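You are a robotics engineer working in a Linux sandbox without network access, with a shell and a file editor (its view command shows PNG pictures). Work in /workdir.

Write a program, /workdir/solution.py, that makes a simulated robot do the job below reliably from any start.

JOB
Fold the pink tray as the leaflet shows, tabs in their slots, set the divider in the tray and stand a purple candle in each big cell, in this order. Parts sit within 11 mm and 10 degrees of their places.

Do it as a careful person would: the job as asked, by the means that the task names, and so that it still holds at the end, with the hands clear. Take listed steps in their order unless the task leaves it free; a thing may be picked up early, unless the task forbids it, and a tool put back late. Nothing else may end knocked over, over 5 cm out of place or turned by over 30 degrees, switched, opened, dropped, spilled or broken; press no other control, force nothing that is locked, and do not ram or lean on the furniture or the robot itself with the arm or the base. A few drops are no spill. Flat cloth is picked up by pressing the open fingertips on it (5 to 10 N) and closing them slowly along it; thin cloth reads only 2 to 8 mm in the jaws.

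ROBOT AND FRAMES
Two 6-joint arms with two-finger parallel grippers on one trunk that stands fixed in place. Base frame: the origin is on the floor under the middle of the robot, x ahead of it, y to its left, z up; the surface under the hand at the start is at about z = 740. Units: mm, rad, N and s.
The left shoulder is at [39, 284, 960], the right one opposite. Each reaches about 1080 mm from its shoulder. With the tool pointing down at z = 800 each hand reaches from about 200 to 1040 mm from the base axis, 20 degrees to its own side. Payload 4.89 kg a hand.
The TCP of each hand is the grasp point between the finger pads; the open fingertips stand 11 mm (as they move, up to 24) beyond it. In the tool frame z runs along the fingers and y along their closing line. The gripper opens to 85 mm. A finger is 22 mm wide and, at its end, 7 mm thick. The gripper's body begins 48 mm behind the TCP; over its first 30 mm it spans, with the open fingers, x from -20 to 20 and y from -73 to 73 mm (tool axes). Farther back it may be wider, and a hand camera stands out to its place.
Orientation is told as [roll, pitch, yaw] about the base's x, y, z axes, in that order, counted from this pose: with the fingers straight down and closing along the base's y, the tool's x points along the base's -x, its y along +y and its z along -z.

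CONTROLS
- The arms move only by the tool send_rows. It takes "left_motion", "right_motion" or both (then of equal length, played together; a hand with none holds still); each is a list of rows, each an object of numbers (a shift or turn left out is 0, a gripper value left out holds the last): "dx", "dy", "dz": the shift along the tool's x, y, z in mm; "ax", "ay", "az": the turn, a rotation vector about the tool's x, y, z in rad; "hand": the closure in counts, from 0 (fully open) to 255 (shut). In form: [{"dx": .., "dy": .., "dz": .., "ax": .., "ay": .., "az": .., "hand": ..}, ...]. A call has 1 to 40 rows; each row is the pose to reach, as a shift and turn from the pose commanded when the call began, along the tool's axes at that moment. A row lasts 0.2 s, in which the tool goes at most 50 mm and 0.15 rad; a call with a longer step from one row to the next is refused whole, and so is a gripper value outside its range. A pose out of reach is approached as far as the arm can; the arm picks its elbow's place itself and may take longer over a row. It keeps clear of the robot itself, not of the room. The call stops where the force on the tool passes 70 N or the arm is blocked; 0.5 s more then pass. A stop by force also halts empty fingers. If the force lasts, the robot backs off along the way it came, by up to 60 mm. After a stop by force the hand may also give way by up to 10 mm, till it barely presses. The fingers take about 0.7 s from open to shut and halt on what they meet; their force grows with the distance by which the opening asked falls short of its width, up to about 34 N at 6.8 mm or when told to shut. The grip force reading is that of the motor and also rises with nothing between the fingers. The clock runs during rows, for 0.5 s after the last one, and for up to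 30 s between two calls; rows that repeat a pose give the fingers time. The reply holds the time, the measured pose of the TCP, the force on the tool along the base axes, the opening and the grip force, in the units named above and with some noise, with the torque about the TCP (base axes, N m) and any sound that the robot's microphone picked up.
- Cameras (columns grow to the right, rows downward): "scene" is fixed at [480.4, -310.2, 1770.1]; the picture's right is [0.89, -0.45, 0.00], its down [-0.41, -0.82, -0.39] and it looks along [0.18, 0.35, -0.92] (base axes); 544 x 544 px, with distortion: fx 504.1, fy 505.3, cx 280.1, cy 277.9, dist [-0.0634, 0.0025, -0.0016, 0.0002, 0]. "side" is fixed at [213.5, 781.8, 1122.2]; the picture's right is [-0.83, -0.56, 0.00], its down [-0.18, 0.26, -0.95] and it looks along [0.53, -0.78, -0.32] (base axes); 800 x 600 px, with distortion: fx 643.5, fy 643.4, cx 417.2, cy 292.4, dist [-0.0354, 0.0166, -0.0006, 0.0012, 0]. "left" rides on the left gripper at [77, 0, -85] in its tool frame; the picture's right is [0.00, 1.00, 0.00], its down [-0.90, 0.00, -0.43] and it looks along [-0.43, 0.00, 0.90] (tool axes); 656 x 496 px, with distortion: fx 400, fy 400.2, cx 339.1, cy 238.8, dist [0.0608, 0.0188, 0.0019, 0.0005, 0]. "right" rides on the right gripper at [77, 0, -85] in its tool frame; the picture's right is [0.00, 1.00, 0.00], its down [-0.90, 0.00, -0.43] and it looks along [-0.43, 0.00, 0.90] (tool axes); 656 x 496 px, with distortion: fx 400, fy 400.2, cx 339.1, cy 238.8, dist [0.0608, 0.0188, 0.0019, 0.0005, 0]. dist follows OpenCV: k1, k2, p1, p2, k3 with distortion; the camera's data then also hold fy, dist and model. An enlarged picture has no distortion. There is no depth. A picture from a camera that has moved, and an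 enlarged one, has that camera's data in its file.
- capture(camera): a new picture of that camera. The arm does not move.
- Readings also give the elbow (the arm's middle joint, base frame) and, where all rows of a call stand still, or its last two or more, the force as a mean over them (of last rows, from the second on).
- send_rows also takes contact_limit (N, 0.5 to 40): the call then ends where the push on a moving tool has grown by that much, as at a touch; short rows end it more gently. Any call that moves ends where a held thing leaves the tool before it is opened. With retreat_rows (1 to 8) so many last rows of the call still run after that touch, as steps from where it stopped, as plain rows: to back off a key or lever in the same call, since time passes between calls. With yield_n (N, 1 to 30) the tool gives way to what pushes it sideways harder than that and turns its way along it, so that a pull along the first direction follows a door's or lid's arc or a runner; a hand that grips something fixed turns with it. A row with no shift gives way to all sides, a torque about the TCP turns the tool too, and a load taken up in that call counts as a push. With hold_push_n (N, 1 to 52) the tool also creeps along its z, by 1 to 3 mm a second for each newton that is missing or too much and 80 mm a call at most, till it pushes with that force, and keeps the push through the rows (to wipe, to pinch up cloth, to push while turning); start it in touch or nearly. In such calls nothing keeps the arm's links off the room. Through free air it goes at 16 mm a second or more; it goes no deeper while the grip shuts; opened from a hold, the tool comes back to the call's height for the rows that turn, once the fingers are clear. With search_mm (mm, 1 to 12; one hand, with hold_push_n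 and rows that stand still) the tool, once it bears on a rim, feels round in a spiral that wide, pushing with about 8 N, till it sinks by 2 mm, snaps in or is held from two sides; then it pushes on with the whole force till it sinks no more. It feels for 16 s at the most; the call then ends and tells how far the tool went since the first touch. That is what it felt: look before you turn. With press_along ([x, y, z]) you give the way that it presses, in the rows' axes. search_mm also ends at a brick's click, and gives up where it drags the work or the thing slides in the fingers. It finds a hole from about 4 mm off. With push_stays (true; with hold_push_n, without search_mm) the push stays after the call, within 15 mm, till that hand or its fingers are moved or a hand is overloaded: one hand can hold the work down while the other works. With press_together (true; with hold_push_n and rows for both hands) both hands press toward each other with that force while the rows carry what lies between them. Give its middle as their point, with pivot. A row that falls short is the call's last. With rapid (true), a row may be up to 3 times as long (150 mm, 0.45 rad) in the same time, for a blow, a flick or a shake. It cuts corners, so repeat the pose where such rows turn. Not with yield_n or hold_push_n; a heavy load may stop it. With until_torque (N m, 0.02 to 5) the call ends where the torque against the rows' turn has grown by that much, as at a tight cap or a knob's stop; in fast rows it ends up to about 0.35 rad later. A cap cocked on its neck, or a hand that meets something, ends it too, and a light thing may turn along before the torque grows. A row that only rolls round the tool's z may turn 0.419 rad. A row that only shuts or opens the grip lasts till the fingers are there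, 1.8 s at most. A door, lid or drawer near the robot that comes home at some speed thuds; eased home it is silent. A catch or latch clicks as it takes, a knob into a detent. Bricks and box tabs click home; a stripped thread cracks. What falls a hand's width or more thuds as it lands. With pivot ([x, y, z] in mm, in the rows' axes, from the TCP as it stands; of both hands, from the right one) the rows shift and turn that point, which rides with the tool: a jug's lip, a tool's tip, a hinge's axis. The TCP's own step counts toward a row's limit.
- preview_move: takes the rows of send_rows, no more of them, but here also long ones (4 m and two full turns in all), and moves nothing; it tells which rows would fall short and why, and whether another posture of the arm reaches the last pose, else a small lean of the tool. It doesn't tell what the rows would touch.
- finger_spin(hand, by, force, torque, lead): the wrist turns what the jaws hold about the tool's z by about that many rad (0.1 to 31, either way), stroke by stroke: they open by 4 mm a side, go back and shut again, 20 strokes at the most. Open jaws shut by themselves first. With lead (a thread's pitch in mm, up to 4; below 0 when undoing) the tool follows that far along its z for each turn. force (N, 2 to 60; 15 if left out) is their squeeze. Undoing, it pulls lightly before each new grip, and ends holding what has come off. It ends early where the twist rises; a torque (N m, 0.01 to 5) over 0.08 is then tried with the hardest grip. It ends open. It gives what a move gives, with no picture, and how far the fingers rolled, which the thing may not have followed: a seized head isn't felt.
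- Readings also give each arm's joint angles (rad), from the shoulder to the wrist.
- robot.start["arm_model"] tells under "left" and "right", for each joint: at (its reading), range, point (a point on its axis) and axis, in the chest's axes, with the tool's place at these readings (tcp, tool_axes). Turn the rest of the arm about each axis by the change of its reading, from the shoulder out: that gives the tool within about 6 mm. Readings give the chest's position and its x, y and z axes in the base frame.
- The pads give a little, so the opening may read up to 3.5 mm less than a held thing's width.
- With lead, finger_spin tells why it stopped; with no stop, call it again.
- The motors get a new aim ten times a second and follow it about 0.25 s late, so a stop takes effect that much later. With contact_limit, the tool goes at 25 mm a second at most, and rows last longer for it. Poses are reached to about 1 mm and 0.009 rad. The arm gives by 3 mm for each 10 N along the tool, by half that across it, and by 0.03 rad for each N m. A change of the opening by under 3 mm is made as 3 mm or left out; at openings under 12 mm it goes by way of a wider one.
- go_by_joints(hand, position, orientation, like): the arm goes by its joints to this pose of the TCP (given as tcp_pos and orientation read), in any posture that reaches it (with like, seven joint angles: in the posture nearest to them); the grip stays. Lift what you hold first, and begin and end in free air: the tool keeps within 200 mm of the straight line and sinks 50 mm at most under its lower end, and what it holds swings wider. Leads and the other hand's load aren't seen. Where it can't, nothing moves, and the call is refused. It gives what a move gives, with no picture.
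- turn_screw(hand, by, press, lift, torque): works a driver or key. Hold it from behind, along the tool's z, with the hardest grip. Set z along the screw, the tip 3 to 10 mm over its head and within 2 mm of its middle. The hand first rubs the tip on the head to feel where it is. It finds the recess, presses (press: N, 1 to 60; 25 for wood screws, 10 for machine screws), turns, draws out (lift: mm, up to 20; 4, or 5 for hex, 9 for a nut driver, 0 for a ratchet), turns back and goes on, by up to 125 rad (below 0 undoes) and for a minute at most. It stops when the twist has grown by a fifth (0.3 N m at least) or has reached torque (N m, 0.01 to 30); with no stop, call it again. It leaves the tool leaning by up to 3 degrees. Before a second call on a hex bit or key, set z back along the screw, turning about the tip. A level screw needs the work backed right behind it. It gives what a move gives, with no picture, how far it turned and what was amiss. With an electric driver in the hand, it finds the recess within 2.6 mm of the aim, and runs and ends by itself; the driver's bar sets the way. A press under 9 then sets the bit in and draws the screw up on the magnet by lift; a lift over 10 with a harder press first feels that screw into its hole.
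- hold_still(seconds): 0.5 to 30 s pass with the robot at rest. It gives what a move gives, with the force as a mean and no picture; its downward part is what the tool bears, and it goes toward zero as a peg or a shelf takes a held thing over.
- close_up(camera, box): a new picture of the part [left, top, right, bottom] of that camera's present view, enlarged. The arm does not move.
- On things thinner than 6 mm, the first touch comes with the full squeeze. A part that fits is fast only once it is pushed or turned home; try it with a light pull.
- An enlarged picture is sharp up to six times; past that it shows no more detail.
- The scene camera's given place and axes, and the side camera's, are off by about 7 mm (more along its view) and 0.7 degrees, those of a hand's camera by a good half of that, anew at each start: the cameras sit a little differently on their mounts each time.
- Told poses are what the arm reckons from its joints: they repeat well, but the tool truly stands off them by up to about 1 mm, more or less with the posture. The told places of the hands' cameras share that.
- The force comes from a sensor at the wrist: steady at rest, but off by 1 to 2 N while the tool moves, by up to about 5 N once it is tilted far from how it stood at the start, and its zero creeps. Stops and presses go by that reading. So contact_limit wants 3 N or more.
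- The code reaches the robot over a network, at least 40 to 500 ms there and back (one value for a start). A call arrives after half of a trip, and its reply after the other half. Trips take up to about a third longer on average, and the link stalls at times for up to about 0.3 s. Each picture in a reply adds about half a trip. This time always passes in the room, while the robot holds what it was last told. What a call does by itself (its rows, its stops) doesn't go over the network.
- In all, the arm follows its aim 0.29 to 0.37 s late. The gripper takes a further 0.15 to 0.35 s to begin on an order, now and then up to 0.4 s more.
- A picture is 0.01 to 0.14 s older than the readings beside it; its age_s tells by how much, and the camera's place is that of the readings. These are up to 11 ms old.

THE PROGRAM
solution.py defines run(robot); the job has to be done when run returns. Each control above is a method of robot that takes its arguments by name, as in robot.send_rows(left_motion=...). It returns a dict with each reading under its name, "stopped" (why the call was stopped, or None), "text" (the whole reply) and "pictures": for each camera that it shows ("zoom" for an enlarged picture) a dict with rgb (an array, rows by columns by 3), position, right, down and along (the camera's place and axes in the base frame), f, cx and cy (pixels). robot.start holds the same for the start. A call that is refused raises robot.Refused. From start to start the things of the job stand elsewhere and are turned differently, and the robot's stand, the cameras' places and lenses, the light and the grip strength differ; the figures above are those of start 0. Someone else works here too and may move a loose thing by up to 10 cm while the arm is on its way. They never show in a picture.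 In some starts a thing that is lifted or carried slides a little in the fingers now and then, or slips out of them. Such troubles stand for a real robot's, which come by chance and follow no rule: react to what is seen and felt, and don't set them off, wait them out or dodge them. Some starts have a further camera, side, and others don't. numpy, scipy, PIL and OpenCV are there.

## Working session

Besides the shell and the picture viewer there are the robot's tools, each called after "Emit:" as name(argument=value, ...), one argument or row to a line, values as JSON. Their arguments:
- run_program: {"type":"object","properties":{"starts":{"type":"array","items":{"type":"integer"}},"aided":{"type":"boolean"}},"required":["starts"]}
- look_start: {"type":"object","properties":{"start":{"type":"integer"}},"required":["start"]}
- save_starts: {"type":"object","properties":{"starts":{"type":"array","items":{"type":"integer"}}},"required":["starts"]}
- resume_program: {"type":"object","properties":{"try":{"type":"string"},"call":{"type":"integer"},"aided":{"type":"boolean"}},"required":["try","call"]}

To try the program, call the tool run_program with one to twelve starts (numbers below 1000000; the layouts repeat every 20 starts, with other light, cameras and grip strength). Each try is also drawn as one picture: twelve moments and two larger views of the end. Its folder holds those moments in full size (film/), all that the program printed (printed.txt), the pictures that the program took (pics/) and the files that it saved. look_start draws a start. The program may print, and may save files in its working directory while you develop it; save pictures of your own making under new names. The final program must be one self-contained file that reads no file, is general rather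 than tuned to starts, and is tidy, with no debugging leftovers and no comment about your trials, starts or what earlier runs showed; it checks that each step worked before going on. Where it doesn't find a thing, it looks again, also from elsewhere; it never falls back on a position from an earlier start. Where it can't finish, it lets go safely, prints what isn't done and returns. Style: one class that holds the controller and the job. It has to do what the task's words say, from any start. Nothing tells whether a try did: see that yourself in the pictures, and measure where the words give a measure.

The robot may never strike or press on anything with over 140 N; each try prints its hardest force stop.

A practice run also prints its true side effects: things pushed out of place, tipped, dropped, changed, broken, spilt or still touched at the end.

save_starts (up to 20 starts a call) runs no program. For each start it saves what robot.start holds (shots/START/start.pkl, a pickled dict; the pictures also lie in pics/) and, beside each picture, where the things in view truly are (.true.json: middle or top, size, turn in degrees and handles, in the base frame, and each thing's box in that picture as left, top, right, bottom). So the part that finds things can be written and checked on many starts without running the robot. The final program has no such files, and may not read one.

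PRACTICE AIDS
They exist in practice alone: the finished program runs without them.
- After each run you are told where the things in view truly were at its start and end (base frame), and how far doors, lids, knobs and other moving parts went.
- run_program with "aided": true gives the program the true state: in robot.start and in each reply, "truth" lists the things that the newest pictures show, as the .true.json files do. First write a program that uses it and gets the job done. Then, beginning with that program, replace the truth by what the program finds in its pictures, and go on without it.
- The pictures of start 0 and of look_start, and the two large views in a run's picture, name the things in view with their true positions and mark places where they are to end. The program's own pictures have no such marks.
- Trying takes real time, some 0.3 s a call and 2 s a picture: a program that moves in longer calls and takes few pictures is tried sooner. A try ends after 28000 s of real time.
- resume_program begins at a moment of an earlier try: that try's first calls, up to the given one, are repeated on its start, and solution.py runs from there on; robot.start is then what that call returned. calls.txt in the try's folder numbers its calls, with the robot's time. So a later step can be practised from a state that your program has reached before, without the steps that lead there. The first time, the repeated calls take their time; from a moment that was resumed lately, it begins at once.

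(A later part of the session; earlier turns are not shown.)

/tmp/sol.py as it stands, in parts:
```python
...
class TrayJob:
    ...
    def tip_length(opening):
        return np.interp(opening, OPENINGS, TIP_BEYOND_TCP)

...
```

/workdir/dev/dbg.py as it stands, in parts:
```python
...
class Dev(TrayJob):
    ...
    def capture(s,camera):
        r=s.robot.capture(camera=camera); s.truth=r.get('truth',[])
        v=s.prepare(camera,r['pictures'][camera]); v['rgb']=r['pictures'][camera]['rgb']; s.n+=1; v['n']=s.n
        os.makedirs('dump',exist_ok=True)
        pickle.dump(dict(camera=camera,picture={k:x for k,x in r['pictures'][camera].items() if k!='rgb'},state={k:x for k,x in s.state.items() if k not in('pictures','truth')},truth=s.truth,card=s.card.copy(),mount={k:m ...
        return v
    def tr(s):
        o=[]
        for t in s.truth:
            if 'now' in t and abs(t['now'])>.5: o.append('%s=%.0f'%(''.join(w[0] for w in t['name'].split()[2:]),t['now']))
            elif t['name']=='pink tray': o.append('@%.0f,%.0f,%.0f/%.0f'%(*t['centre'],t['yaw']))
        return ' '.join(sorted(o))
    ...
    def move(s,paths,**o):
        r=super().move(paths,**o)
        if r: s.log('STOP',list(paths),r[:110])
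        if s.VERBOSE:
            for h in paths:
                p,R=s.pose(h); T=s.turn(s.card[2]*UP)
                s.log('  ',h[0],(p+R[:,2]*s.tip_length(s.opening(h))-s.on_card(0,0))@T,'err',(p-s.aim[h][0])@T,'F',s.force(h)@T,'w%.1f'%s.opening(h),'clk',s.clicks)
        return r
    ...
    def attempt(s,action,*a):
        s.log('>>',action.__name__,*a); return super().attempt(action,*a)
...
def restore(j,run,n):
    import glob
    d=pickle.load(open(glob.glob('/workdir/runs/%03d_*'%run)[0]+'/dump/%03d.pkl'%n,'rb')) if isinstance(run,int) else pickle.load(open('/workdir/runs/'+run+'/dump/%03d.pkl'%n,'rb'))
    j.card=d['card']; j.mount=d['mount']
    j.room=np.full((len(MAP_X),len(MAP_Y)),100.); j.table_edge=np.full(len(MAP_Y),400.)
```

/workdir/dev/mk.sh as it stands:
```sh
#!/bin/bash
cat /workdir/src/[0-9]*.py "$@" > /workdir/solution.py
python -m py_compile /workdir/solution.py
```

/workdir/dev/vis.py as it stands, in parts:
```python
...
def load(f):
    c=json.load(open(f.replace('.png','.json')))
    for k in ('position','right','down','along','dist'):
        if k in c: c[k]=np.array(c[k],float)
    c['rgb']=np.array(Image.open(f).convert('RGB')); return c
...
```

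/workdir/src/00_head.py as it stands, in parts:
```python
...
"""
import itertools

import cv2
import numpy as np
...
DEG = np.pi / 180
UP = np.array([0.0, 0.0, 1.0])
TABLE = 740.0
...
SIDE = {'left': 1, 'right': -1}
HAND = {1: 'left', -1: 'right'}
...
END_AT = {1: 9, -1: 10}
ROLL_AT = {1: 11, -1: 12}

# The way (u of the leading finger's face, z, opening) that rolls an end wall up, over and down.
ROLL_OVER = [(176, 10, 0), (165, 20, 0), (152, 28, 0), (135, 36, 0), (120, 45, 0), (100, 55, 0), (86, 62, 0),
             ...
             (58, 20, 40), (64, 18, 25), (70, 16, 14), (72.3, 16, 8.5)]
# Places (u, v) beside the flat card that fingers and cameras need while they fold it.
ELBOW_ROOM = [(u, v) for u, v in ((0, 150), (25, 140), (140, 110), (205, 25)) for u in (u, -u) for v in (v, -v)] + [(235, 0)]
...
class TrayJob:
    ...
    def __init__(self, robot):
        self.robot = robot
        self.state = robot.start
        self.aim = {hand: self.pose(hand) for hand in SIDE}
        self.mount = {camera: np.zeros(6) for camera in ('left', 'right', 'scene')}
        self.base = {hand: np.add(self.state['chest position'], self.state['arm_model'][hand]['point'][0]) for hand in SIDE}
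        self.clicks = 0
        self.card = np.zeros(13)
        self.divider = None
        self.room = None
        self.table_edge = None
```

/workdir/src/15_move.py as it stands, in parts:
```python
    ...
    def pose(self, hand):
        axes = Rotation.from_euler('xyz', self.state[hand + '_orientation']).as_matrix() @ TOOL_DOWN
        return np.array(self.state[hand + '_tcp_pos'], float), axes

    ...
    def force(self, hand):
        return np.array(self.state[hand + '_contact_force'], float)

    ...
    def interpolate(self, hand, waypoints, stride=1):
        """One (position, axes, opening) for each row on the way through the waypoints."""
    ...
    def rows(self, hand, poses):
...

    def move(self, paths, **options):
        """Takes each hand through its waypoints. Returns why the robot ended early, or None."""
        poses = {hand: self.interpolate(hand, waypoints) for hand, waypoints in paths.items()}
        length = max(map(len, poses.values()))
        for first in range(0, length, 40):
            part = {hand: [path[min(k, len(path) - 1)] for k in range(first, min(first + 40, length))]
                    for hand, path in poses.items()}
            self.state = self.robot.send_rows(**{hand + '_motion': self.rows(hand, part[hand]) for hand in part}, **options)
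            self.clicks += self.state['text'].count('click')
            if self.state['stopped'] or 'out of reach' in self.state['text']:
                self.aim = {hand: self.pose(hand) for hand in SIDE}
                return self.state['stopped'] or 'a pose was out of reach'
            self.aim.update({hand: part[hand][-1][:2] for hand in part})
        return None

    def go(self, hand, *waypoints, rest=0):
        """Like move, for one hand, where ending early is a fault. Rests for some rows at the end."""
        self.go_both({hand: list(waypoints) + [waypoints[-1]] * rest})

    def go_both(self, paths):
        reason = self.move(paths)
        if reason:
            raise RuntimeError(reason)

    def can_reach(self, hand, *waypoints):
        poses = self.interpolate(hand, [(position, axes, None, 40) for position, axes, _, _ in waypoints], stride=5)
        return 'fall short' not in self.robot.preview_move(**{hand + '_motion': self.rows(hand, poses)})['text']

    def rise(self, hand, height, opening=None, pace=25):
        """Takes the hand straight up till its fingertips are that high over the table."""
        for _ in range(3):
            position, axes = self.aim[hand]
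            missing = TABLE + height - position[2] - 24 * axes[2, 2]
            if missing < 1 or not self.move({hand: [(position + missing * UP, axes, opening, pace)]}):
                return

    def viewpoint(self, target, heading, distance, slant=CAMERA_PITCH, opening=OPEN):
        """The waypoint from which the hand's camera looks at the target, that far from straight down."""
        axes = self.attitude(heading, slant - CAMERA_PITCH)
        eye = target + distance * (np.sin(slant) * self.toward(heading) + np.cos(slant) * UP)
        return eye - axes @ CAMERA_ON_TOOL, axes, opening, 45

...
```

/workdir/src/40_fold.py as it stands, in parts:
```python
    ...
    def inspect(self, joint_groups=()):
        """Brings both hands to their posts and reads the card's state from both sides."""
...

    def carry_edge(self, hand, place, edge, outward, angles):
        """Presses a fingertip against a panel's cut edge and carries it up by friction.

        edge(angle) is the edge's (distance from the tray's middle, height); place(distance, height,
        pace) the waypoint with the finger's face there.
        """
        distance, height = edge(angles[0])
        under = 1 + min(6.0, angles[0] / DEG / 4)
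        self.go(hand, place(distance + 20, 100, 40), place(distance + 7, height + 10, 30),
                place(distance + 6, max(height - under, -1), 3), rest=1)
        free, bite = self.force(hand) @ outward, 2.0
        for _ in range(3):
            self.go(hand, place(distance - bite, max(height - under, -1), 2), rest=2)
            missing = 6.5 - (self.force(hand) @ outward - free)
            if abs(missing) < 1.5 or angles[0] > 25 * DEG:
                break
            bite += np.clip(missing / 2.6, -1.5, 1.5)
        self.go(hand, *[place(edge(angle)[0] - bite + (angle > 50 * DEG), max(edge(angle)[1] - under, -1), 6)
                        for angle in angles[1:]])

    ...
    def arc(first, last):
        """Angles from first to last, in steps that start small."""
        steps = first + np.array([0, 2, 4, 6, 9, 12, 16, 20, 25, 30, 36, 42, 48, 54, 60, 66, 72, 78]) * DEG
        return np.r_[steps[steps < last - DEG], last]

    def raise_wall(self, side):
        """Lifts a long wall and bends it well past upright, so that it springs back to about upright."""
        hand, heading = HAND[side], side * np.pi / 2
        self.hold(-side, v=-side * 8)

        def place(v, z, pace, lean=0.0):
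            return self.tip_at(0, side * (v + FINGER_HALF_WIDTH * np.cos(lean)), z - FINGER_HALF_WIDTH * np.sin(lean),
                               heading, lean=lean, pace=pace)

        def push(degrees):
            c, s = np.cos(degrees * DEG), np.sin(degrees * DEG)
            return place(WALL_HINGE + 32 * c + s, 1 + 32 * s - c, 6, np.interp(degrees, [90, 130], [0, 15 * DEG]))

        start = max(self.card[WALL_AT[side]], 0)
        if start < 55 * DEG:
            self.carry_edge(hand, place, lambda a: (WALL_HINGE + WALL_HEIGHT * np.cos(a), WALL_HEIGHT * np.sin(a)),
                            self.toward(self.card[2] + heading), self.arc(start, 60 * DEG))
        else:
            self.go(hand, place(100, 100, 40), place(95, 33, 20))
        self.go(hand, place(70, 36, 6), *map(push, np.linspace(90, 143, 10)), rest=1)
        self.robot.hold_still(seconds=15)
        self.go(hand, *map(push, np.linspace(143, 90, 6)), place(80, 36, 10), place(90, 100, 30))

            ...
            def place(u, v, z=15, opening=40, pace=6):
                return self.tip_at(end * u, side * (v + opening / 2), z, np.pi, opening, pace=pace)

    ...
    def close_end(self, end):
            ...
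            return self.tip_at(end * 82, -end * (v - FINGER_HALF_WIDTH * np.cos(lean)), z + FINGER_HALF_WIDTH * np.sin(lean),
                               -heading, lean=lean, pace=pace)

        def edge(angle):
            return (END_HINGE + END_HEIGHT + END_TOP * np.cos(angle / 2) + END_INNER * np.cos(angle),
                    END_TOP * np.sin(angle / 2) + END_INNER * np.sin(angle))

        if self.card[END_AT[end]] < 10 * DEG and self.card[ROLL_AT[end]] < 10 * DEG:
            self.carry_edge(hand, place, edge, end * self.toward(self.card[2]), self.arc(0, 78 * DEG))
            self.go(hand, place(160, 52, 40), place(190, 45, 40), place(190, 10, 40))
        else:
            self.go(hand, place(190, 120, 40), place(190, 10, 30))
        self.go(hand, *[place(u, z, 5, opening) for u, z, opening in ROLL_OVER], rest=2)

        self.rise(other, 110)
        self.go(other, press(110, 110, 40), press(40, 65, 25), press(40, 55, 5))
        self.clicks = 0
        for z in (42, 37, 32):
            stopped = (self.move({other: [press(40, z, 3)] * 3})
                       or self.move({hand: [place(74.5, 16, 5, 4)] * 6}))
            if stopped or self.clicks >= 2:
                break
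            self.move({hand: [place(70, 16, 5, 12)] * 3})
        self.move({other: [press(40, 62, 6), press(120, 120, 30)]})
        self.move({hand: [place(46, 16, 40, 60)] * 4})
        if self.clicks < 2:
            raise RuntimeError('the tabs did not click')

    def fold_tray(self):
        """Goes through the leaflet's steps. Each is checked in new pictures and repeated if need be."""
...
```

Emit:
resume_program(
  try="024_start17",
  call=44,
  aided=true,
)

```text
start 17: the program ran to its end; ended at 119 s after 38 calls; force stops 0; side effects: market tray is still touched; picture: runs/025_start17/film.png
truly, at the start (base frame, mm): pink tray middle [698.0, 60.0, 741.0], turned -23.0 degrees; card divider middle [614.0, -168.0, 762.0], turned 96.0 degrees; blossom candle middle [653.0, -342.0, 759.0], turned -6.0 degrees; blossom candle middle [756.0, -136.0, 773.0], turned 170.0 degrees; blossom candle middle [801.0, -261.0, 773.0], turned 42.0 degrees; pink tray left wall top middle [574.0, 114.0, 741.0], turned to -0.0 degrees (shut 90.0, open 0.0); pink tray left back ear middle [630.0, 174.0, 741.0], turned to 0.0 degrees (shut 90.0, open 0.0); pink tray left inner wall middle [551.0, 124.0, 741.0], turned to -0.0 degrees (shut 90.0, open 0.0); pink tray left outer wall middle [598.0, 103.0, 741.0], turned to 0.0 degrees (shut 90.0, open 0.0); pink tray left front ear middle [568.0, 31.0, 741.0], turned to -0.0 degrees (shut 90.0, open 0.0); pink tray back wall middle [730.0, 133.0, 741.0], turned to -0.0 degrees (shut 90.0, open 0.0); pink tray front wall middle [666.0, -13.0, 741.0], turned to -0.0 degrees (shut 90.0, open 0.0); candle board middle [715.0, -213.0, 746.0], turned -94.0 degrees; pink tray right back ear middle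 [828.0, 89.0, 741.0], turned to -0.0 degrees (shut 90.0, open 0.0); pink tray right outer wall middle [798.0, 16.0, 741.0], turned to 0.0 degrees (shut 90.0, open 0.0); pink tray right front ear middle [766.0, -54.0, 741.0], turned to -0.0 degrees (shut 90.0, open 0.0)
truly, at the end (base frame, mm): pink tray middle [607.0, 67.0, 741.0], turned 0.0 degrees; card divider middle [614.0, -168.0, 762.0], turned 96.0 degrees; blossom candle middle [653.0, -342.0, 759.0], turned -6.0 degrees; blossom candle middle [756.0, -136.0, 773.0], turned 170.0 degrees; blossom candle middle [801.0, -261.0, 773.0], turned 42.0 degrees; pink tray back wall middle [606.0, 147.0, 741.0], turned to 0.1 degrees (shut 90.0, open 0.0); pink tray front wall middle [608.0, -12.0, 741.0], turned to 0.1 degrees (shut 90.0, open 0.0); pink tray right outer wall middle [716.0, 68.0, 741.0], turned to 0.0 degrees (shut 90.0, open 0.0); pink tray left outer wall middle [497.0, 66.0, 741.0], turned to 0.0 degrees (shut 90.0, open 0.0); pink tray left back ear middle [499.0, 144.0, 741.0], turned to 0.0 degrees (shut 90.0, open 0.0); pink tray right back ear middle [714.0, 146.0, 741.0], turned to 0.1 degrees (shut 90.0, open 0.0); pink tray right front ear middle [715.0, -10.0, 741.0], turned to 0.1 degrees (shut 90.0, open 0.0); pink tray left front ear middle [500.0, -11.0, 741.0], turned to 0.0 degrees (shut 90.0, open 0.0); pink tray right wall top middle [742.0, 69.0, 741.0], turned to 0.3 degrees (shut 90.0, open 0.0); pink tray left wall top middle [472.0, 66.0, 741.0], turned to -0.0 degrees (shut 90.0, open 0.0); pink tray right inner wall middle [768.0, 69.0, 741.0], turned to -0.0 degrees (shut 90.0, open 0.0)
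truly, parts that move: pink tray left wall top turns from 90 (shut) to 0 (open) degrees: -0 at the start, -0 to -0 on the way, -0 at the end; pink tray left back ear turns from 90 (shut) to 0 (open) degrees: 0 at the start, 0 to 0 on the way, 0 at the end; pink tray left inner wall turns from 90 (shut) to 0 (open) degrees: -0 at the start, -0 to -0 on the way, -0 at the end; pink tray left outer wall turns from 90 (shut) to 0 (open) degrees: 0 at the start, 0 to 0 on the way, 0 at the end; pink tray left front ear turns from 90 (shut) to 0 (open) degrees: -0 at the start, -0 to -0 on the way, 0 at the end; pink tray back wall turns from 90 (shut) to 0 (open) degrees: -0 at the start, -0 to 10 on the way, 0.1 at the end; pink tray front wall turns from 90 (shut) to 0 (open) degrees: -0 at the start, -0 to 0.1 on the way, 0.1 at the end; pink tray right back ear turns from 90 (shut) to 0 (open) degrees: -0 at the start, -0 to 0.2 on the way, 0.1 at the end
  75 card l [605.4  68.3] 0.3  sh0.80 @606,68,741/0
land [  0.3 109.1   0.2] F [-0.1  1.6  2.9] [-7.2 -2.6 25.9] 
in 3.0 [ -0.4 103.1   0.1] F [-1.4  8.   3. ] [-7.1 -3.  26.1] 
 a1 [ -0.4 103.1   0.1] F [-1.4  7.8  2.7] [-7.3 -2.8 25.9] 
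 a2 [ -0.3 103.1   0.2] F [-0.7  8.5  0.7] [-7.  -2.8 26. ] 
*a3 [ -0.2 103.1   0.5] F [-0.5  8.4 -0.9] [-7.1 -3.1 26.2] @606,68,741/0 bw=1
 a5 [  0.1 102.9   2.5] F [ 1.6  8.7 -0.8] [-7.  -3.  26.2] 
 a8 [ -0.3 102.4   4.7] F [ 2.   8.5 -0.4] [-7.3 -3.2 26.3] 
*a12 [ -0.3 102.1   8.1] F [ 1.1  9.1 -0.6] [-7.  -3.2 26.4] @606,68,741/0 bw=10
land [ -0.5 109.1  -0.1] F [-1.5  1.7  3.2] [-6.3 -3.2 26. ] 
in 4.0 [ -0.6 102.7   0.1] F [-2.4 10.8  3.9] [-6.4 -3.6 25.7] 
 a1 [ -0.5 102.7   0.1] F [-2.5 10.8  3.9] [-6.  -3.6 25.9] 
 a2 [ -0.5 102.7   0.1] F [1.5 9.9 0.4] [-6.4 -4.  26.2] 
*a3 [ -0.5 102.7   0.9] F [1.8 9.6 0.3] [-6.4 -3.7 26.1] @606,68,741/0 bw=1
 a5 [ -0.5 102.6   2.8] F [ 1.3  9.2 -0.2] [-6.2 -3.8 26. ] 
 a8 [ -0.6 102.5   4.5] F [ 2.5  9.3 -0.5] [-6.1 -3.5 26.5] 
*a12 [ -0.5 101.8   7.8] F [ 0.3 10.8 -1.1] [-6.2 -3.9 26.2] @607,68,741/0 bw=10
land [ -0.2 109.1  -0.1] F [-1.1  1.2  2.3] [-5.8 -3.6 25.7] 
in 5.5 [ -0.4 102.5   0. ] F [-1.1 15.2  4. ] [-5.3 -3.8 25.8] 
 a1 [ -0.4 102.5   0. ] F [-0.9 14.8  3.8] [-5.8 -3.9 25.6] 
 a2 [ -0.4 102.4   0. ] F [ 0.5 12.5  1. ] [-5.7 -4.3 26.1] 
*a3 [ -0.5 102.3   0.7] F [ 0.9 12.4  0.1] [-5.6 -4.5 25.9] @607,68,741/0 bw=1
 a5 [ -0.5 102.3   2.4] F [ 0.9 12.3  0.4] [-5.7 -4.8 25.8] 
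 a8 [ -0.5 101.8   5.2] F [ 0.6 11.8 -0.6] [-5.4 -4.8 26. ] 
*a12 [ -0.4 101.2   8. ] F [-1.  13.7 -0.2] [-5.4 -4.8 25.8] @607,67,741/0 bw=10
```

```bash
cd /workdir; python - <<'E'
p='src/40_fold.py'; s=open(p).read()
a=s.index('    def carry_edge'); b=s.index('    def raise_wall')
s=s[:a]+'''    def carry_edge(self, hand, place, edge, outward, first, last):
        """Presses a fingertip against a panel's cut edge and carries it up by friction, from angle to angle.

        edge(angle) is the edge's (distance from the tray's middle, height); place(distance, height,
        pace) the waypoint with the finger's face there.
        """
        angles = first + np.array([1, 2, 3, 4, 5.5, 7, 9, 12, 16, 20, 25, 30, 36, 42, 48, 54, 60, 66, 72]) * DEG
        angles = np.r_[angles[angles < last - DEG], last]
        overlap = 1 + min(6.0, first / DEG / 4)

        def against(angle, bite, pace=6):
            distance, height = edge(angle)
            bite = np.interp(angle, [25 * DEG, 55 * DEG], [bite, min(bite, 2.0)])
            return place(distance - bite, max(height - overlap, -1), pace)

        self.go(hand, place(edge(first)[0] + 20, 100, 40))
        for push in (12, 15, 18):
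            self.go(hand, place(edge(first)[0] + 7, edge(first)[1] + 10, 30), against(first, -6, 3), rest=1)
            free, bite = self.force(hand) @ outward, 3.5
            if first > 25 * DEG:
                return self.go(hand, *[against(angle, bite) for angle in angles])
            for _ in range(4):
                self.go(hand, against(first, bite, 2), rest=2)
                missing = push - (self.force(hand) @ outward - free)
                if abs(missing) < 2:
                    break
                bite += np.clip(missing / 2.6, -2, 2)
            self.go(hand, *[against(angle, bite) for angle in angles[:10]], rest=1)
            if self.force(hand) @ outward - free > 2.5:
                return self.go(hand, *[against(angle, bite) for angle in angles[10:]])
        raise RuntimeError('the edge slipped off the finger')

'''+s[b:]
s=s.replace("self.arc(start, 60 * DEG))","start, 60 * DEG)").replace("self.arc(0, 78 * DEG))","0, 78 * DEG)")
open(p,'w').write(s)
E
cat > /tmp/x.py <<'E'
def run(robot):
    j=Dev(robot); restore(j,24,16); j.VERBOSE=True
    try: j.fold_tray()
    except RuntimeError as e: print(e)
    print('\n'*1+'-'*3000)
E
sed -i "s/print('\\\\n'\*1+'-'\*3000)/pass/" /tmp/x.py; dev/mk.sh dev/dbg.py /tmp/x.py
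```

```text
(no output)
```

Emit:
resume_program(
  try="024_start17",
  call=44,
  aided=true,
)

```text
start 17: the program ran to its end; ended at 451 s after 155 calls; force stops 1, the hardest at 70 N; side effects: none; picture: runs/026_start17/film.png
truly, at the start (base frame, mm): pink tray middle [698.0, 60.0, 741.0], turned -23.0 degrees; card divider middle [614.0, -168.0, 762.0], turned 96.0 degrees; blossom candle middle [653.0, -342.0, 759.0], turned -6.0 degrees; blossom candle middle [756.0, -136.0, 773.0], turned 170.0 degrees; blossom candle middle [801.0, -261.0, 773.0], turned 42.0 degrees; pink tray left wall top middle [574.0, 114.0, 741.0], turned to -0.0 degrees (shut 90.0, open 0.0); pink tray left back ear middle [630.0, 174.0, 741.0], turned to 0.0 degrees (shut 90.0, open 0.0); pink tray left inner wall middle [551.0, 124.0, 741.0], turned to -0.0 degrees (shut 90.0, open 0.0); pink tray left outer wall middle [598.0, 103.0, 741.0], turned to 0.0 degrees (shut 90.0, open 0.0); pink tray left front ear middle [568.0, 31.0, 741.0], turned to -0.0 degrees (shut 90.0, open 0.0); pink tray back wall middle [730.0, 133.0, 741.0], turned to -0.0 degrees (shut 90.0, open 0.0); pink tray front wall middle [666.0, -13.0, 741.0], turned to -0.0 degrees (shut 90.0, open 0.0); candle board middle [715.0, -213.0, 746.0], turned -94.0 degrees; pink tray right back ear middle [828.0, 89.0, 741.0], turned to -0.0 degrees (shut 90.0, open 0.0); pink tray right outer wall middle [798.0, 16.0, 741.0], turned to 0.0 degrees (shut 90.0, open 0.0); pink tray right front ear middle [766.0, -54.0, 741.0], turned to -0.0 degrees (shut 90.0, open 0.0)
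truly, at the end (base frame, mm): pink tray middle [174.0, 265.0, 53.0], turned 150.0 degrees; card divider middle [614.0, -168.0, 762.0], turned 96.0 degrees; blossom candle middle [653.0, -342.0, 759.0], turned -6.0 degrees; blossom candle middle [756.0, -136.0, 773.0], turned 170.0 degrees; blossom candle middle [801.0, -261.0, 773.0], turned 42.0 degrees; candle board middle [715.0, -213.0, 746.0], turned -94.0 degrees
truly, parts that move: pink tray left wall top turns from 90 (shut) to 0 (open) degrees: -0 at the start, -0.1 to -0 on the way, -0 at the end; pink tray left back ear turns from 90 (shut) to 0 (open) degrees: 0 at the start, -2.5 to 152.3 on the way, 81.5 at the end; pink tray left inner wall turns from 90 (shut) to 0 (open) degrees: -0 at the start, -0.1 to -0 on the way, -0.1 at the end; pink tray left outer wall turns from 90 (shut) to 0 (open) degrees: 0 at the start, -1.3 to 0.5 on the way, -0.4 at the end; pink tray left front ear turns from 90 (shut) to 0 (open) degrees: -0 at the start, -5.3 to 152.2 on the way, 83.8 at the end; pink tray back wall turns from 90 (shut) to 0 (open) degrees: -0 at the start, -0 to 138.5 on the way, 79.3 at the end; pink tray front wall turns from 90 (shut) to 0 (open) degrees: -0 at the start, -0 to 139.9 on the way, 81 at the end; pink tray right back ear turns from 90 (shut) to 0 (open) degrees: -0 at the start, -2.5 to 152.7 on the way, 71.3 at the end
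5 lbe=82 lfe=84 low=-1 rbe=82 rfe=81 riw=49 row=32 rwt=21
 390 >> close_end 1
 394    r [-34.9   0.2  69.4] err [ 0.1  0.2 -0.2] F [-1.   0.5  0.6] w0.0 clk 0
 398    r [-34.9   0.3  13.9] err [0.1 0.3 0.3] F [-1.2  0.4  0.8] w0.0 clk 0
 400    r [-34.6   0.7   5.9] err [ 0.2  0.7 11.2] F [-4.2 -2.8 23.5] w0.0 clk 0
 400 card l [538.7 114.3] -5.1 80 78 80 81 80 79 35 0 33 0 sh0.74 @539,114,741/-5 bw=78 fw=75 lbe=82 lfe=84 low=-1 rbe=82 rfe=81 riw=49 row=32
 403    l [196.6  -0.3  10.8] err [-0.4 -0.4  0.8] F [-0.8 -0.6 -0.1] w0.0 clk 0
 416    l [96.8  0.1 27.6] err [11.7  0.  11.6] F [28.9  1.1 15.7] w23.2 clk 0
 418 STOP ['right'] stopped in row 5 (left hand): the held thing left the tool; the commanded pose is now the measured one
 418    r [-34.8  -1.7  97.6] err [0. 0. 0.] F [-0.9  0.6 -0.7] w0.0 clk 0
 418 STOP ['right'] a pose was out of reach
 418    r [-34.9  -2.   99.5] err [0. 0. 0.] F [-1.2  0.6 -0.5] w0.0 clk 0
 419 STOP ['right'] a pose was out of reach
 419    r [-34.9  -2.   99.5] err [0. 0. 0.] F [-0.8  0.3 -0.3] w0.0 clk 0
 424    r [ 82.5 -31.6  62. ] err [ 0.4 -0.  -0.1] F [-2.8 -0.1  1. ] w0.0 clk 0
 426    r [ 82.5 -31.7  56.4] err [ 0.5 -0.3  7.1] F [-5.1 -2.  16.3] w0.0 clk 0
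 428    l [81.3 -0.6 16.1] err [-2.2 -0.5  0. ] F [-6.4 -0.4  1.5] w2.3 clk 0
 430    l [82.6  0.2 15.9] err [-0.4  0.3 -0.1] F [-0.4 -0.9 -0.7] w11.9 clk 0
 432    r [ 83.3 -31.8  52.4] err [ 1.2 -0.3  8.2] F [-4.  -4.2 18. ] w0.0 clk 0
 434    l [81.5  0.7 16. ] err [-1.9  0.7  0. ] F [-7.   2.1  2.7] w4.9 clk 0
 436    l [82.5  0.7 15.9] err [-0.6  0.6 -0.1] F [-0.7 -0.8  0.1] w11.9 clk 0
 438    r [ 83.5 -31.6  52.1] err [ 1.4 -0.3 12.8] F [-3.7 -3.4 25.9] w0.0 clk 0
 440    l [81.4  0.5 16.2] err [-2.   0.4  0.2] F [-4.9  1.1  0.3] w4.9 clk 0
 442    l [82.8 -0.  15.9] err [-0.2  0.  -0.1] F [-0.3 -0.3  0.1] w12.5 clk 0
 445    r [  81.1 -111.5  127.2] err [-0.9  0.1  0.1] F [-3.2 -0.3 -0.1] w0.0 clk 0
 447    l [83.3 -0.1 16. ] err [ 0.3 -0.   0.1] F [-0.5 -1.   0. ] w59.7 clk 0
close end: the tabs did not click
 449    l [ 83.1   0.1 125.1] err [0.1 0.1 0.1] F [-0.7 -0.7 -0.2] w59.7 clk 0
 450    l [  0.2 138.8 203.4] err [ 0.1 -0.3 -0.4] F [ 0.2 -0.9  0.7] w85.3 clk 0
 450    r [  -0.6 -139.   204.1] err [-0.6  0.   0.3] F [-1.1 -0.5 -0.3] w85.3 clk 0
 450 card lr [538.7 114.3] -5.1 80 78 80 81 80 79 90 0 90 0 sh0.00 @174,265,53/150
 450 card lr [538.7 114.3] -5.1 80 78 80 81 80 79 90 0 90 0 sh0.00 @174,265,53/150
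the step "close end" failed five times
```

```bash
cd /workdir; sed -n '/>> close_end/,$p' runs/026_start17/printed.txt | head -48 | cut -c1-190; grep -E "card|>>|STOP" runs/026_start17/printed.txt | head -24 | cut -c1-150
```

```text
 259 >> close_end 1
 262    r [-35.3   0.6  69.6] err [-0.2  0.6 -0. ] F [-1.6  0.6  0.6] w0.0 clk 0
 265    r [-34.5   0.7  13.9] err [0.6 0.7 0.3] F [-1.5  0.6  0. ] w0.0 clk 0
 268    r [-34.4   0.7   5.8] err [ 0.5  0.6 11.1] F [-6.3 -2.4 23. ] w0.0 clk 0
 268 card l [608.9  69.2] 0.7 81 82 82 83 82 87 0 0 0 0 sh0.91 @610,69,741/1 bw=79 fw=80 lbe=83 lfe=85 rbe=82 rfe=81
 270    l [208.8   0.9  99.3] err [-0.4  0.9 -0.7] F [-0.7 -0.6 -0.4] w0.0 clk 0
 272    l [195.7   1.2   0.1] err [0.4 1.2 1.1] F [0.4 0.1 3. ] w0.0 clk 0
 274    l [188.7   0.8   0.2] err [2.8 0.8 1.2] F [ 7.4 -1.3  2.3] w0.0 clk 0
 276    l [188.1   1.3   0.2] err [3.9 1.3 1.2] F [11.2 -1.8  0.9] w0.0 clk 0
 279    l [184.6   1.5  17.3] err [3.2 1.5 2.2] F [ 8.6 -0.1  2.5] w0.0 clk 0
 282    l [151.2   0.9  46.2] err [0.2 0.9 0.4] F [1.1 1.  1. ] w0.0 clk 0
 283    l [197.5   1.1   9.8] err [ 0.5  1.  -0.2] F [-0.3 -0.6  0. ] w0.0 clk 0
 295 STOP ['left'] stopped in row 14 (right hand): the force on the tool passed its limit at 70 N (the readings are from after th
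 295    l [83.8  0.9 19. ] err [0. 0. 0.] F [ 4.4  0.5 -0.6] w18.8 clk 0
close end: stopped in row 14 (right hand): the force on the tool passed its limit at 70 N (the readings are from after the stop); the commanded pose is now the measured one
 297 STOP ['left'] stopped in row 5 (left hand): the held thing left the tool; the commanded pose is now the measured one
 297    l [83.9  0.8 91.4] err [0. 0. 0.] F [-0.4 -0.4 -0.4] w13.3 clk 0
 298    l [ 83.4   0.7 119. ] err [-0.5 -0.1 -0.8] F [-0.1  0.2 -0.6] w13.3 clk 0
 300    r [-32.7  -0.1 119.8] err [ 0.2 -0.  -0.2] F [-1.4  0.4 -0.7] w0.0 clk 0
 302    l [ -0.1 138.9 203. ] err [-0.1 -0.1 -0.8] F [ 0.4 -0.8  0.6] w85.3 clk 0
 302    r [   0.1 -139.   203.9] err [ 0.1 -0.1  0.2] F [-1.4  0.1 -0.1] w84.7 clk 0
 302 card lr [617.5  69.7] 0.8 82 83 81 83 83 82 48 0 35 0 sh0.82 @618,70,741/1 bw=80 fw=80 lbe=82 lfe=85 rbe=82 rfe=81 riw=66 row=48 rwt=14
 302 card lr [618.5  69.8] 0.7 82 83 83 81 86 81 38 0 79 0 sh0.73 @618,70,741/1 bw=80 fw=80 lbe=82 lfe=85 rbe=82 rfe=81 riw=66 row=48 rwt=14
 302 >> close_end 1
 306    r [-34.6  -0.2  69.3] err [ 0.4 -0.3 -0.4] F [-1.6  0.9  0.6] w0.0 clk 0
 309    r [-34.7   0.1  13.1] err [ 0.3  0.1 -0.5] F [-1.6  0.4  0.3] w0.0 clk 0
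 311    r [-34.4   0.    6.1] err [ 0.4 -0.1 11.4] F [-6.5 -2.2 24.4] w0.0 clk 0
 311 card l [620.8  70.2] 0.1 82 83 83 81 90 79 49 0 88 0 sh0.75 @618,70,741/1 bw=80 fw=80 lbe=82 lfe=85 rbe=82 rfe=81 riw=66 row=48
 314    l [197.2  -0.5   9.9] err [ 0.2 -0.4 -0.1] F [-0.6 -0.5 -0.3] w0.0 clk 0
 327    l [85.8  0.1 24.5] err [1.9 0.2 7.1] F [ 1.5  3.8 15.6] w37.1 clk 0
 328 STOP ['right'] stopped in row 5 (left hand): the held thing left the tool; the commanded pose is now the measured one
 328    r [-37.7  -1.2  90.9] err [0. 0. 0.] F [-1.3  0.4 -0.3] w0.0 clk 0
 329    r [-37.6  -1.2 109.5] err [ 0.1 -0.  -0.4] F [-1.3  0.2 -0.3] w0.0 clk 0
 333 STOP ['right'] stopped in row 17 (left hand): the held thing left the tool; the commanded pose is now the measured one
 333    r [ 82.6 -30.8  62.5] err [0. 0. 0.] F [-2.9 -0.2  1.1] w0.0 clk 0
close end: stopped in row 17 (left hand): the held thing left the tool; the commanded pose is now the measured one
 335    l [ 83.9  -0.6 120.2] err [ 0.1 -0.2  0.3] F [-0.4 -1.1 -1.1] w8.4 clk 0
 336    r [ 82.4 -31.  119.7] err [-0.2 -0.2 -0.3] F [-3.3  0.1 -0.1] w0.0 clk 0
 338    l [ -0.4 138.8 203.5] err [-0.4 -0.2 -0.3] F [ 0.6 -0.9  1.3] w85.3 clk 0
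 338    r [  -0.5 -138.7  203.4] err [-0.5  0.4 -0.4] F [-1.3 -0.1 -0.4] w85.3 clk 0
 338 card lr [608.4  78.8] -4.0 81 78 85 81 89 79 93 0 90 0 sh0.51 @571,82,741/-4 bw=78 fw=75 lbe=82 lfe=84 low=-1 rbe=82 rfe=81 riw=57 row=33 rwt=20
 338 card lr [573.  81.] -3.8 80 79 83 81 89 79 91 0 90 0 sh0.50 @571,82,741/-4 bw=78 fw=75 lbe=82 lfe=84 low=-1 rbe=82 rfe=81 riw=57 row=33 rwt=20
 338 >> close_end 1
 343    r [-35.7   0.1  69.3] err [-0.7  0.1 -0.4] F [-1.7  0.5  0.9] w0.0 clk 0
 346    r [-35.3  -0.2  13.6] err [-0.3 -0.2 -0.1] F [-1.4  0.7  0.5] w0.0 clk 0
 348    r [-35.1  -0.2   6.1] err [-0.3 -0.3 11.3] F [-5.4 -3.4 25.5] w0.0 clk 0
 348 card l [607.3  78.8] -4.5 79 79 86 81 89 79 91 0 90 0 sh0.55 @571,82,741/-4 bw=78 fw=75 lbe=82 lfe=84 low=-1 rbe=82 rfe=81 riw=57 row=34
close end: the tray is not held
  69 card lr [606.2  68.3] 0.6  sh0.74 @606,68,741/0
  69 card lr [606.2  68.3] 0.6  sh0.74 @606,68,741/0
  69 >> raise_wall 1
  76 card l [605.1  68.5] 0.3  sh0.74 @606,68,741/0
 118 card lr [606.7  68.1] 0.5 85 0 0 0 0 0 0 0 0 0 sh0.72 @606,68,741/0 bw=82 lbe=-1 rbe=-1
 118 card lr [606.7  68.1] 0.5 85 0 0 0 0 0 0 0 0 0 sh0.72 @606,68,741/0 bw=82 lbe=-1 rbe=-1
 118 >> raise_wall -1
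 126 card r [607.1  67.6] 0.9 84 0 0 0 0 0 0 0 0 0 sh0.62 @607,68,741/0 bw=82 lbe=-1 rbe=-1
 167 card lr [607.9  68.1] 0.6 84 85 0 0 0 0 0 0 0 0 sh0.75 @608,68,741/0 bw=82 fw=83 lbe=-1 lfe=-1 rbe=-1 rfe=-1
 167 card lr [607.9  68.1] 0.6 84 85 0 0 0 0 0 0 0 0 sh0.75 @608,68,741/0 bw=82 fw=83 lbe=-1 lfe=-1 rbe=-1 rfe=-1
 167 >> fold_ears -1
 174 card r [608.5  67.4] 0.8 83 85 0 0 0 0 0 0 0 0 sh0.75 @608,68,741/0 bw=82 fw=83 lbe=-1 lfe=-1 rbe=-1 rfe=-1
 213 card lr [609.   68.4] 0.9 84 82 0 0 83 83 0 0 0 0 sh0.77 @609,69,741/1 bw=82 fw=80 lbe=-1 lfe=85 rbe=-1 rfe=81
 213 card lr [609.   68.4] 0.9 84 82 0 0 83 83 0 0 0 0 sh0.78 @609,69,741/1 bw=82 fw=80 lbe=-1 lfe=85 rbe=-1 rfe=81
 213 >> fold_ears 1
 221 card l [607.9  68.7] 0.6 83 83 0 0 81 85 0 0 0 0 sh0.87 @609,69,741/1 bw=82 fw=80 lbe=-1 lfe=85 rbe=-1 rfe=81
 259 card lr [609.9  68.7] 0.9 81 83 81 83 83 83 0 0 0 0 sh0.80 @609,69,741/1 bw=79 fw=80 lbe=83 lfe=85 rbe=82 rfe=81
 259 card lr [609.9  68.7] 0.9 81 82 82 83 84 83 0 0 0 0 sh0.80 @609,69,741/1 bw=79 fw=80 lbe=83 lfe=85 rbe=82 rfe=81
 259 >> close_end 1
 268 card l [608.9  69.2] 0.7 81 82 82 83 82 87 0 0 0 0 sh0.91 @610,69,741/1 bw=79 fw=80 lbe=83 lfe=85 rbe=82 rfe=81
 295 STOP ['left'] stopped in row 14 (right hand): the force on the tool passed its limit at 70 N (the readings are from after th
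 297 STOP ['left'] stopped in row 5 (left hand): the held thing left the tool; the commanded pose is now the measured one
 302 card lr [617.5  69.7] 0.8 82 83 81 83 83 82 48 0 35 0 sh0.82 @618,70,741/1 bw=80 fw=80 lbe=82 lfe=85 rbe=82 rfe=81 riw=66 row=48 rwt=14
 302 card lr [618.5  69.8] 0.7 82 83 83 81 86 81 38 0 79 0 sh0.73 @618,70,741/1 bw=80 fw=80 lbe=82 lfe=85 rbe=82 rfe=81 riw=66 row=48 rwt=14
```

```bash
cd /workdir; awk '$2>255 && $2<270' runs/026_start17/calls.txt; python - <<'E'
import pickle,glob
for f in sorted(glob.glob('/workdir/runs/026_start17/dump/*.pkl')):
    d=pickle.load(open(f,'rb')); print(f[-7:-4],d['camera'][0],d['state']['time_s'],end=' | ')
E
grep -E "^(go|free|lift|open|up)" runs/017_start17/printed.txt | cut -c1-110 | tail -22
```

```text
114 259.2 s send_rows
115 259.2 s capture
116 259.4 s capture
117 262.4 s send_rows
118 265.4 s send_rows
119 267.5 s send_rows
120 267.6 s capture
121 269.9 s send_rows
001 l 68.9 | 002 r 68.9 | 003 l 76.4 | 004 l 117.7 | 005 r 117.7 | 006 r 126.2 | 007 l 166.6 | 008 r 166.6 | 009 r 174.1 | 010 l 213.0 | 011 r 213.0 | 012 l 220.6 | 013 l 259.2 | 014 r 259.2 | 015 l 267.5 | 016 l 302.1 | 017 r 302.1 | 018 l 310.8 | 019 l 338.4 | 020 r 338.4 | 021 l 348.0 | 022 l 353.1 | 023 r 353.1 | 024 l 362.6 | 025 l 390.2 | 026 r 390.2 | 027 l 399.6 | 028 l 450.5 | 029 r 450.5 | lift q144.1 z46.4 w0.0 Fp1.9 Fz2.0 | -0 16 62 | bw79 fw80 e88 88 []
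free q189.3 z9.7 w0.0 Fp0.4 Fz0.1 | 0 3 28 | bw79 fw80 e88 -99 []
go q175.8 z10.0 w0.0 Fp1.7 Fz0.7 | -0 6 38 | bw79 fw80 e88 88 []
go q164.7 z20.1 w0.0 Fp0.4 Fz-1.0 | 3 11 49 | bw79 fw80 e88 88 []
go q151.9 z28.2 w0.0 Fp1.0 Fz0.0 | 6 14 59 | bw79 fw80 e88 88 []
go q135.4 z36.4 w0.0 Fp1.5 Fz-0.3 | 15 16 70 | bw79 fw80 e88 88 []
go q119.5 z45.2 w0.0 Fp1.4 Fz0.2 | 30 16 77 | bw79 fw80 e88 88 []
go q100.0 z55.4 w0.0 Fp1.0 Fz0.9 | 51 14 74 | bw79 fw80 e88 88 []
go q85.8 z62.1 w0.0 Fp0.6 Fz0.4 | 68 12 63 | bw79 fw80 e88 88 []
go q69.9 z64.3 w0.0 Fp0.1 Fz0.6 | 82 10 57 | bw79 fw80 e88 88 []
go q69.9 z64.7 w29.9 Fp-0.4 Fz0.6 | 80 10 63 | bw79 fw80 e88 88 []
go q69.7 z64.9 w60.0 Fp-0.4 Fz1.0 | 75 11 69 | bw79 fw80 e88 88 []
go q59.2 z56.4 w60.0 Fp-0.1 Fz1.0 | 83 14 77 | bw79 fw80 e88 88 []
go q53.9 z48.1 w60.0 Fp-0.3 Fz1.7 | 89 14 88 | bw79 fw80 e89 89 []
go q51.7 z35.8 w60.0 Fp0.1 Fz1.7 | 90 14 110 | bw79 fw80 e90 90 []
go q52.0 z22.5 w55.1 Fp-0.2 Fz1.5 | 90 14 125 | bw79 fw80 e90 90 []
go q55.1 z19.7 w40.9 Fp-4.5 Fz0.1 | 90 21 126 | bw80 fw80 e90 90 []
go q62.0 z18.2 w25.2 Fp-5.1 Fz-1.4 | 90 28 126 | bw80 fw80 e90 90 []
go q68.2 z15.0 w13.3 Fp-3.9 Fz-1.6 | 90 41 126 | bw81 fw81 e90 90 []
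go q74.8 z15.5 w6.4 Fp6.8 Fz-0.3 | 91 53 126 | bw82 fw82 e90 90 []
open q65.3 z16.3 w22.0 Fp-1.3 Fz0.6 | 90 42 120 | bw82 fw82 e90 90 []
up q65.8 z99.9 w21.5 Fp-0.1 Fz-0.3 | 52 25 74 | bw82 fw82 e88 88 []
```

```bash
cd /workdir; python - <<'E'
p='src/00_head.py'; s=open(p).read()
a=s.index('# The way (u of'); b=s.index('# Places (u, v)')
s=s[:a]+'''# The way (u of the leading finger's back, z, opening) that rolls an end wall up and over, and
# the way that then turns its inner wall down between the closing fingers.
ROLL_OVER = [(176, 10, 0), (165, 20, 0), (152, 28, 0), (135, 36, 0), (120, 45, 0), (100, 55, 0), (86, 62, 0),
             (70, 64, 0), (70, 64, 30), (70, 64, 60), (60, 56, 60), (54, 48, 60), (50, 38, 60)]
TURN_DOWN = [(52, 31, 56), (55, 27, 46), (59, 24, 36), (63, 22, 27), (67, 20, 19), (70, 19, 13), (72.3, 18, 8.5)]
'''+s[b:]
s=s.replace("import itertools\n","import itertools\nimport re\n").replace("        self.clicks = 0\n","        self.clicks = 0\n        self.carrying = False\n")
open(p,'w').write(s)
p='src/15_move.py'; s=open(p).read()
a=s.index('    def move(self'); b=s.index('    def go(self')
s=s[:a]+'''    def move(self, paths, **options):
        """Takes each hand through its waypoints. Returns why the robot ended early, or None."""
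        poses = {hand: self.interpolate(hand, waypoints) for hand, waypoints in paths.items()}
        length, done = max(map(len, poses.values())), 0
        while done < length:
            part = {hand: [path[min(k, len(path) - 1)] for k in range(done, min(done + 40, length))]
                    for hand, path in poses.items()}
            self.state = self.robot.send_rows(**{hand + '_motion': self.rows(hand, part[hand]) for hand in part}, **options)
            self.clicks += self.state['text'].count('click')
            reason = self.state['stopped'] or ('a pose was out of reach' if 'out of reach' in self.state['text'] else None)
            if not reason:
                self.aim.update({hand: part[hand][-1][:2] for hand in part})
                done += 40
                continue
            meant, self.aim = self.aim, {hand: self.pose(hand) for hand in SIDE}
            row = re.search(r'row (\\d+).*left the tool', reason)
            if self.carrying or options or not row:
                return reason
            # Card that springs off the fingers stops both arms; the rest of the way and the other's press go on.
            for hand in SIDE:
                later = poses.get(hand, [meant[hand] + (None,)])
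                later = later[min(done + int(row[1]), len(later) - 1):]
                poses[hand] = self.interpolate(hand, [later[0] + (25,)]) + later[1:]
            length, done = max(map(len, poses.values())), 0
        return None

'''+s[b:]
a=s.index('    def rise(self'); b=s.index('    def viewpoint')
s=s[:a]+'''    def rise(self, hand, height, opening=None, pace=25):
        """Takes the hand straight up till its fingertips are that high over the table."""
        position, axes = self.aim[hand]
        missing = TABLE + height - position[2] - self.tip_length(0) * axes[2, 2]
        if missing > 1:
            self.move({hand: [(position + missing * UP, axes, opening, pace)]})

'''+s[b:]
open(p,'w').write(s)
p='src/40_fold.py'; s=open(p).read()
s=s.replace("""        self.go(hand, *[place(u, z, 5, opening) for u, z, opening in ROLL_OVER], rest=2)
""","""        self.go(hand, *[place(u, z, 5, opening) for u, z, opening in ROLL_OVER], rest=1)
        self.go(hand, *[place(u, z, 5, opening) for u, z, opening in TURN_DOWN for _ in range(4)])
""").replace("place(74.5, 16, 5, 4)","place(74.5, 17, 5, 4)").replace("place(70, 16, 5, 12)","place(70, 17, 5, 12)").replace("place(46, 16, 40, 60)","place(46, 17, 40, 60)")
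open(p,'w').write(s)
E
cat > /tmp/x.py <<'E'
class D2(Dev):
    def go(s,hand,*w,**k):
        if len(w)==28:
            for i in range(0,28,4):
                super().go(hand,*w[i:i+4]); s.truth=s.robot.capture(camera='scene')['truth']; print('      ',s.tr(),s.force(HAND[-SIDE[hand]]))
        else: super().go(hand,*w,**k)
def run(robot):
    j=D2(robot); restore(j,26,15); j.VERBOSE=True
    ends = [(90, 90)] + list(itertools.product((0, 20, 40, 60, 75), (0, 15, 30, 50, 70)))
    for e in (1,-1):
        ok=j.attempt(j.close_end,e)
        j.inspect([([END_AT[e], ROLL_AT[e]], ends)])
        if not ok: break
E
dev/mk.sh dev/dbg.py /tmp/x.py
```

```text
(no output)
```

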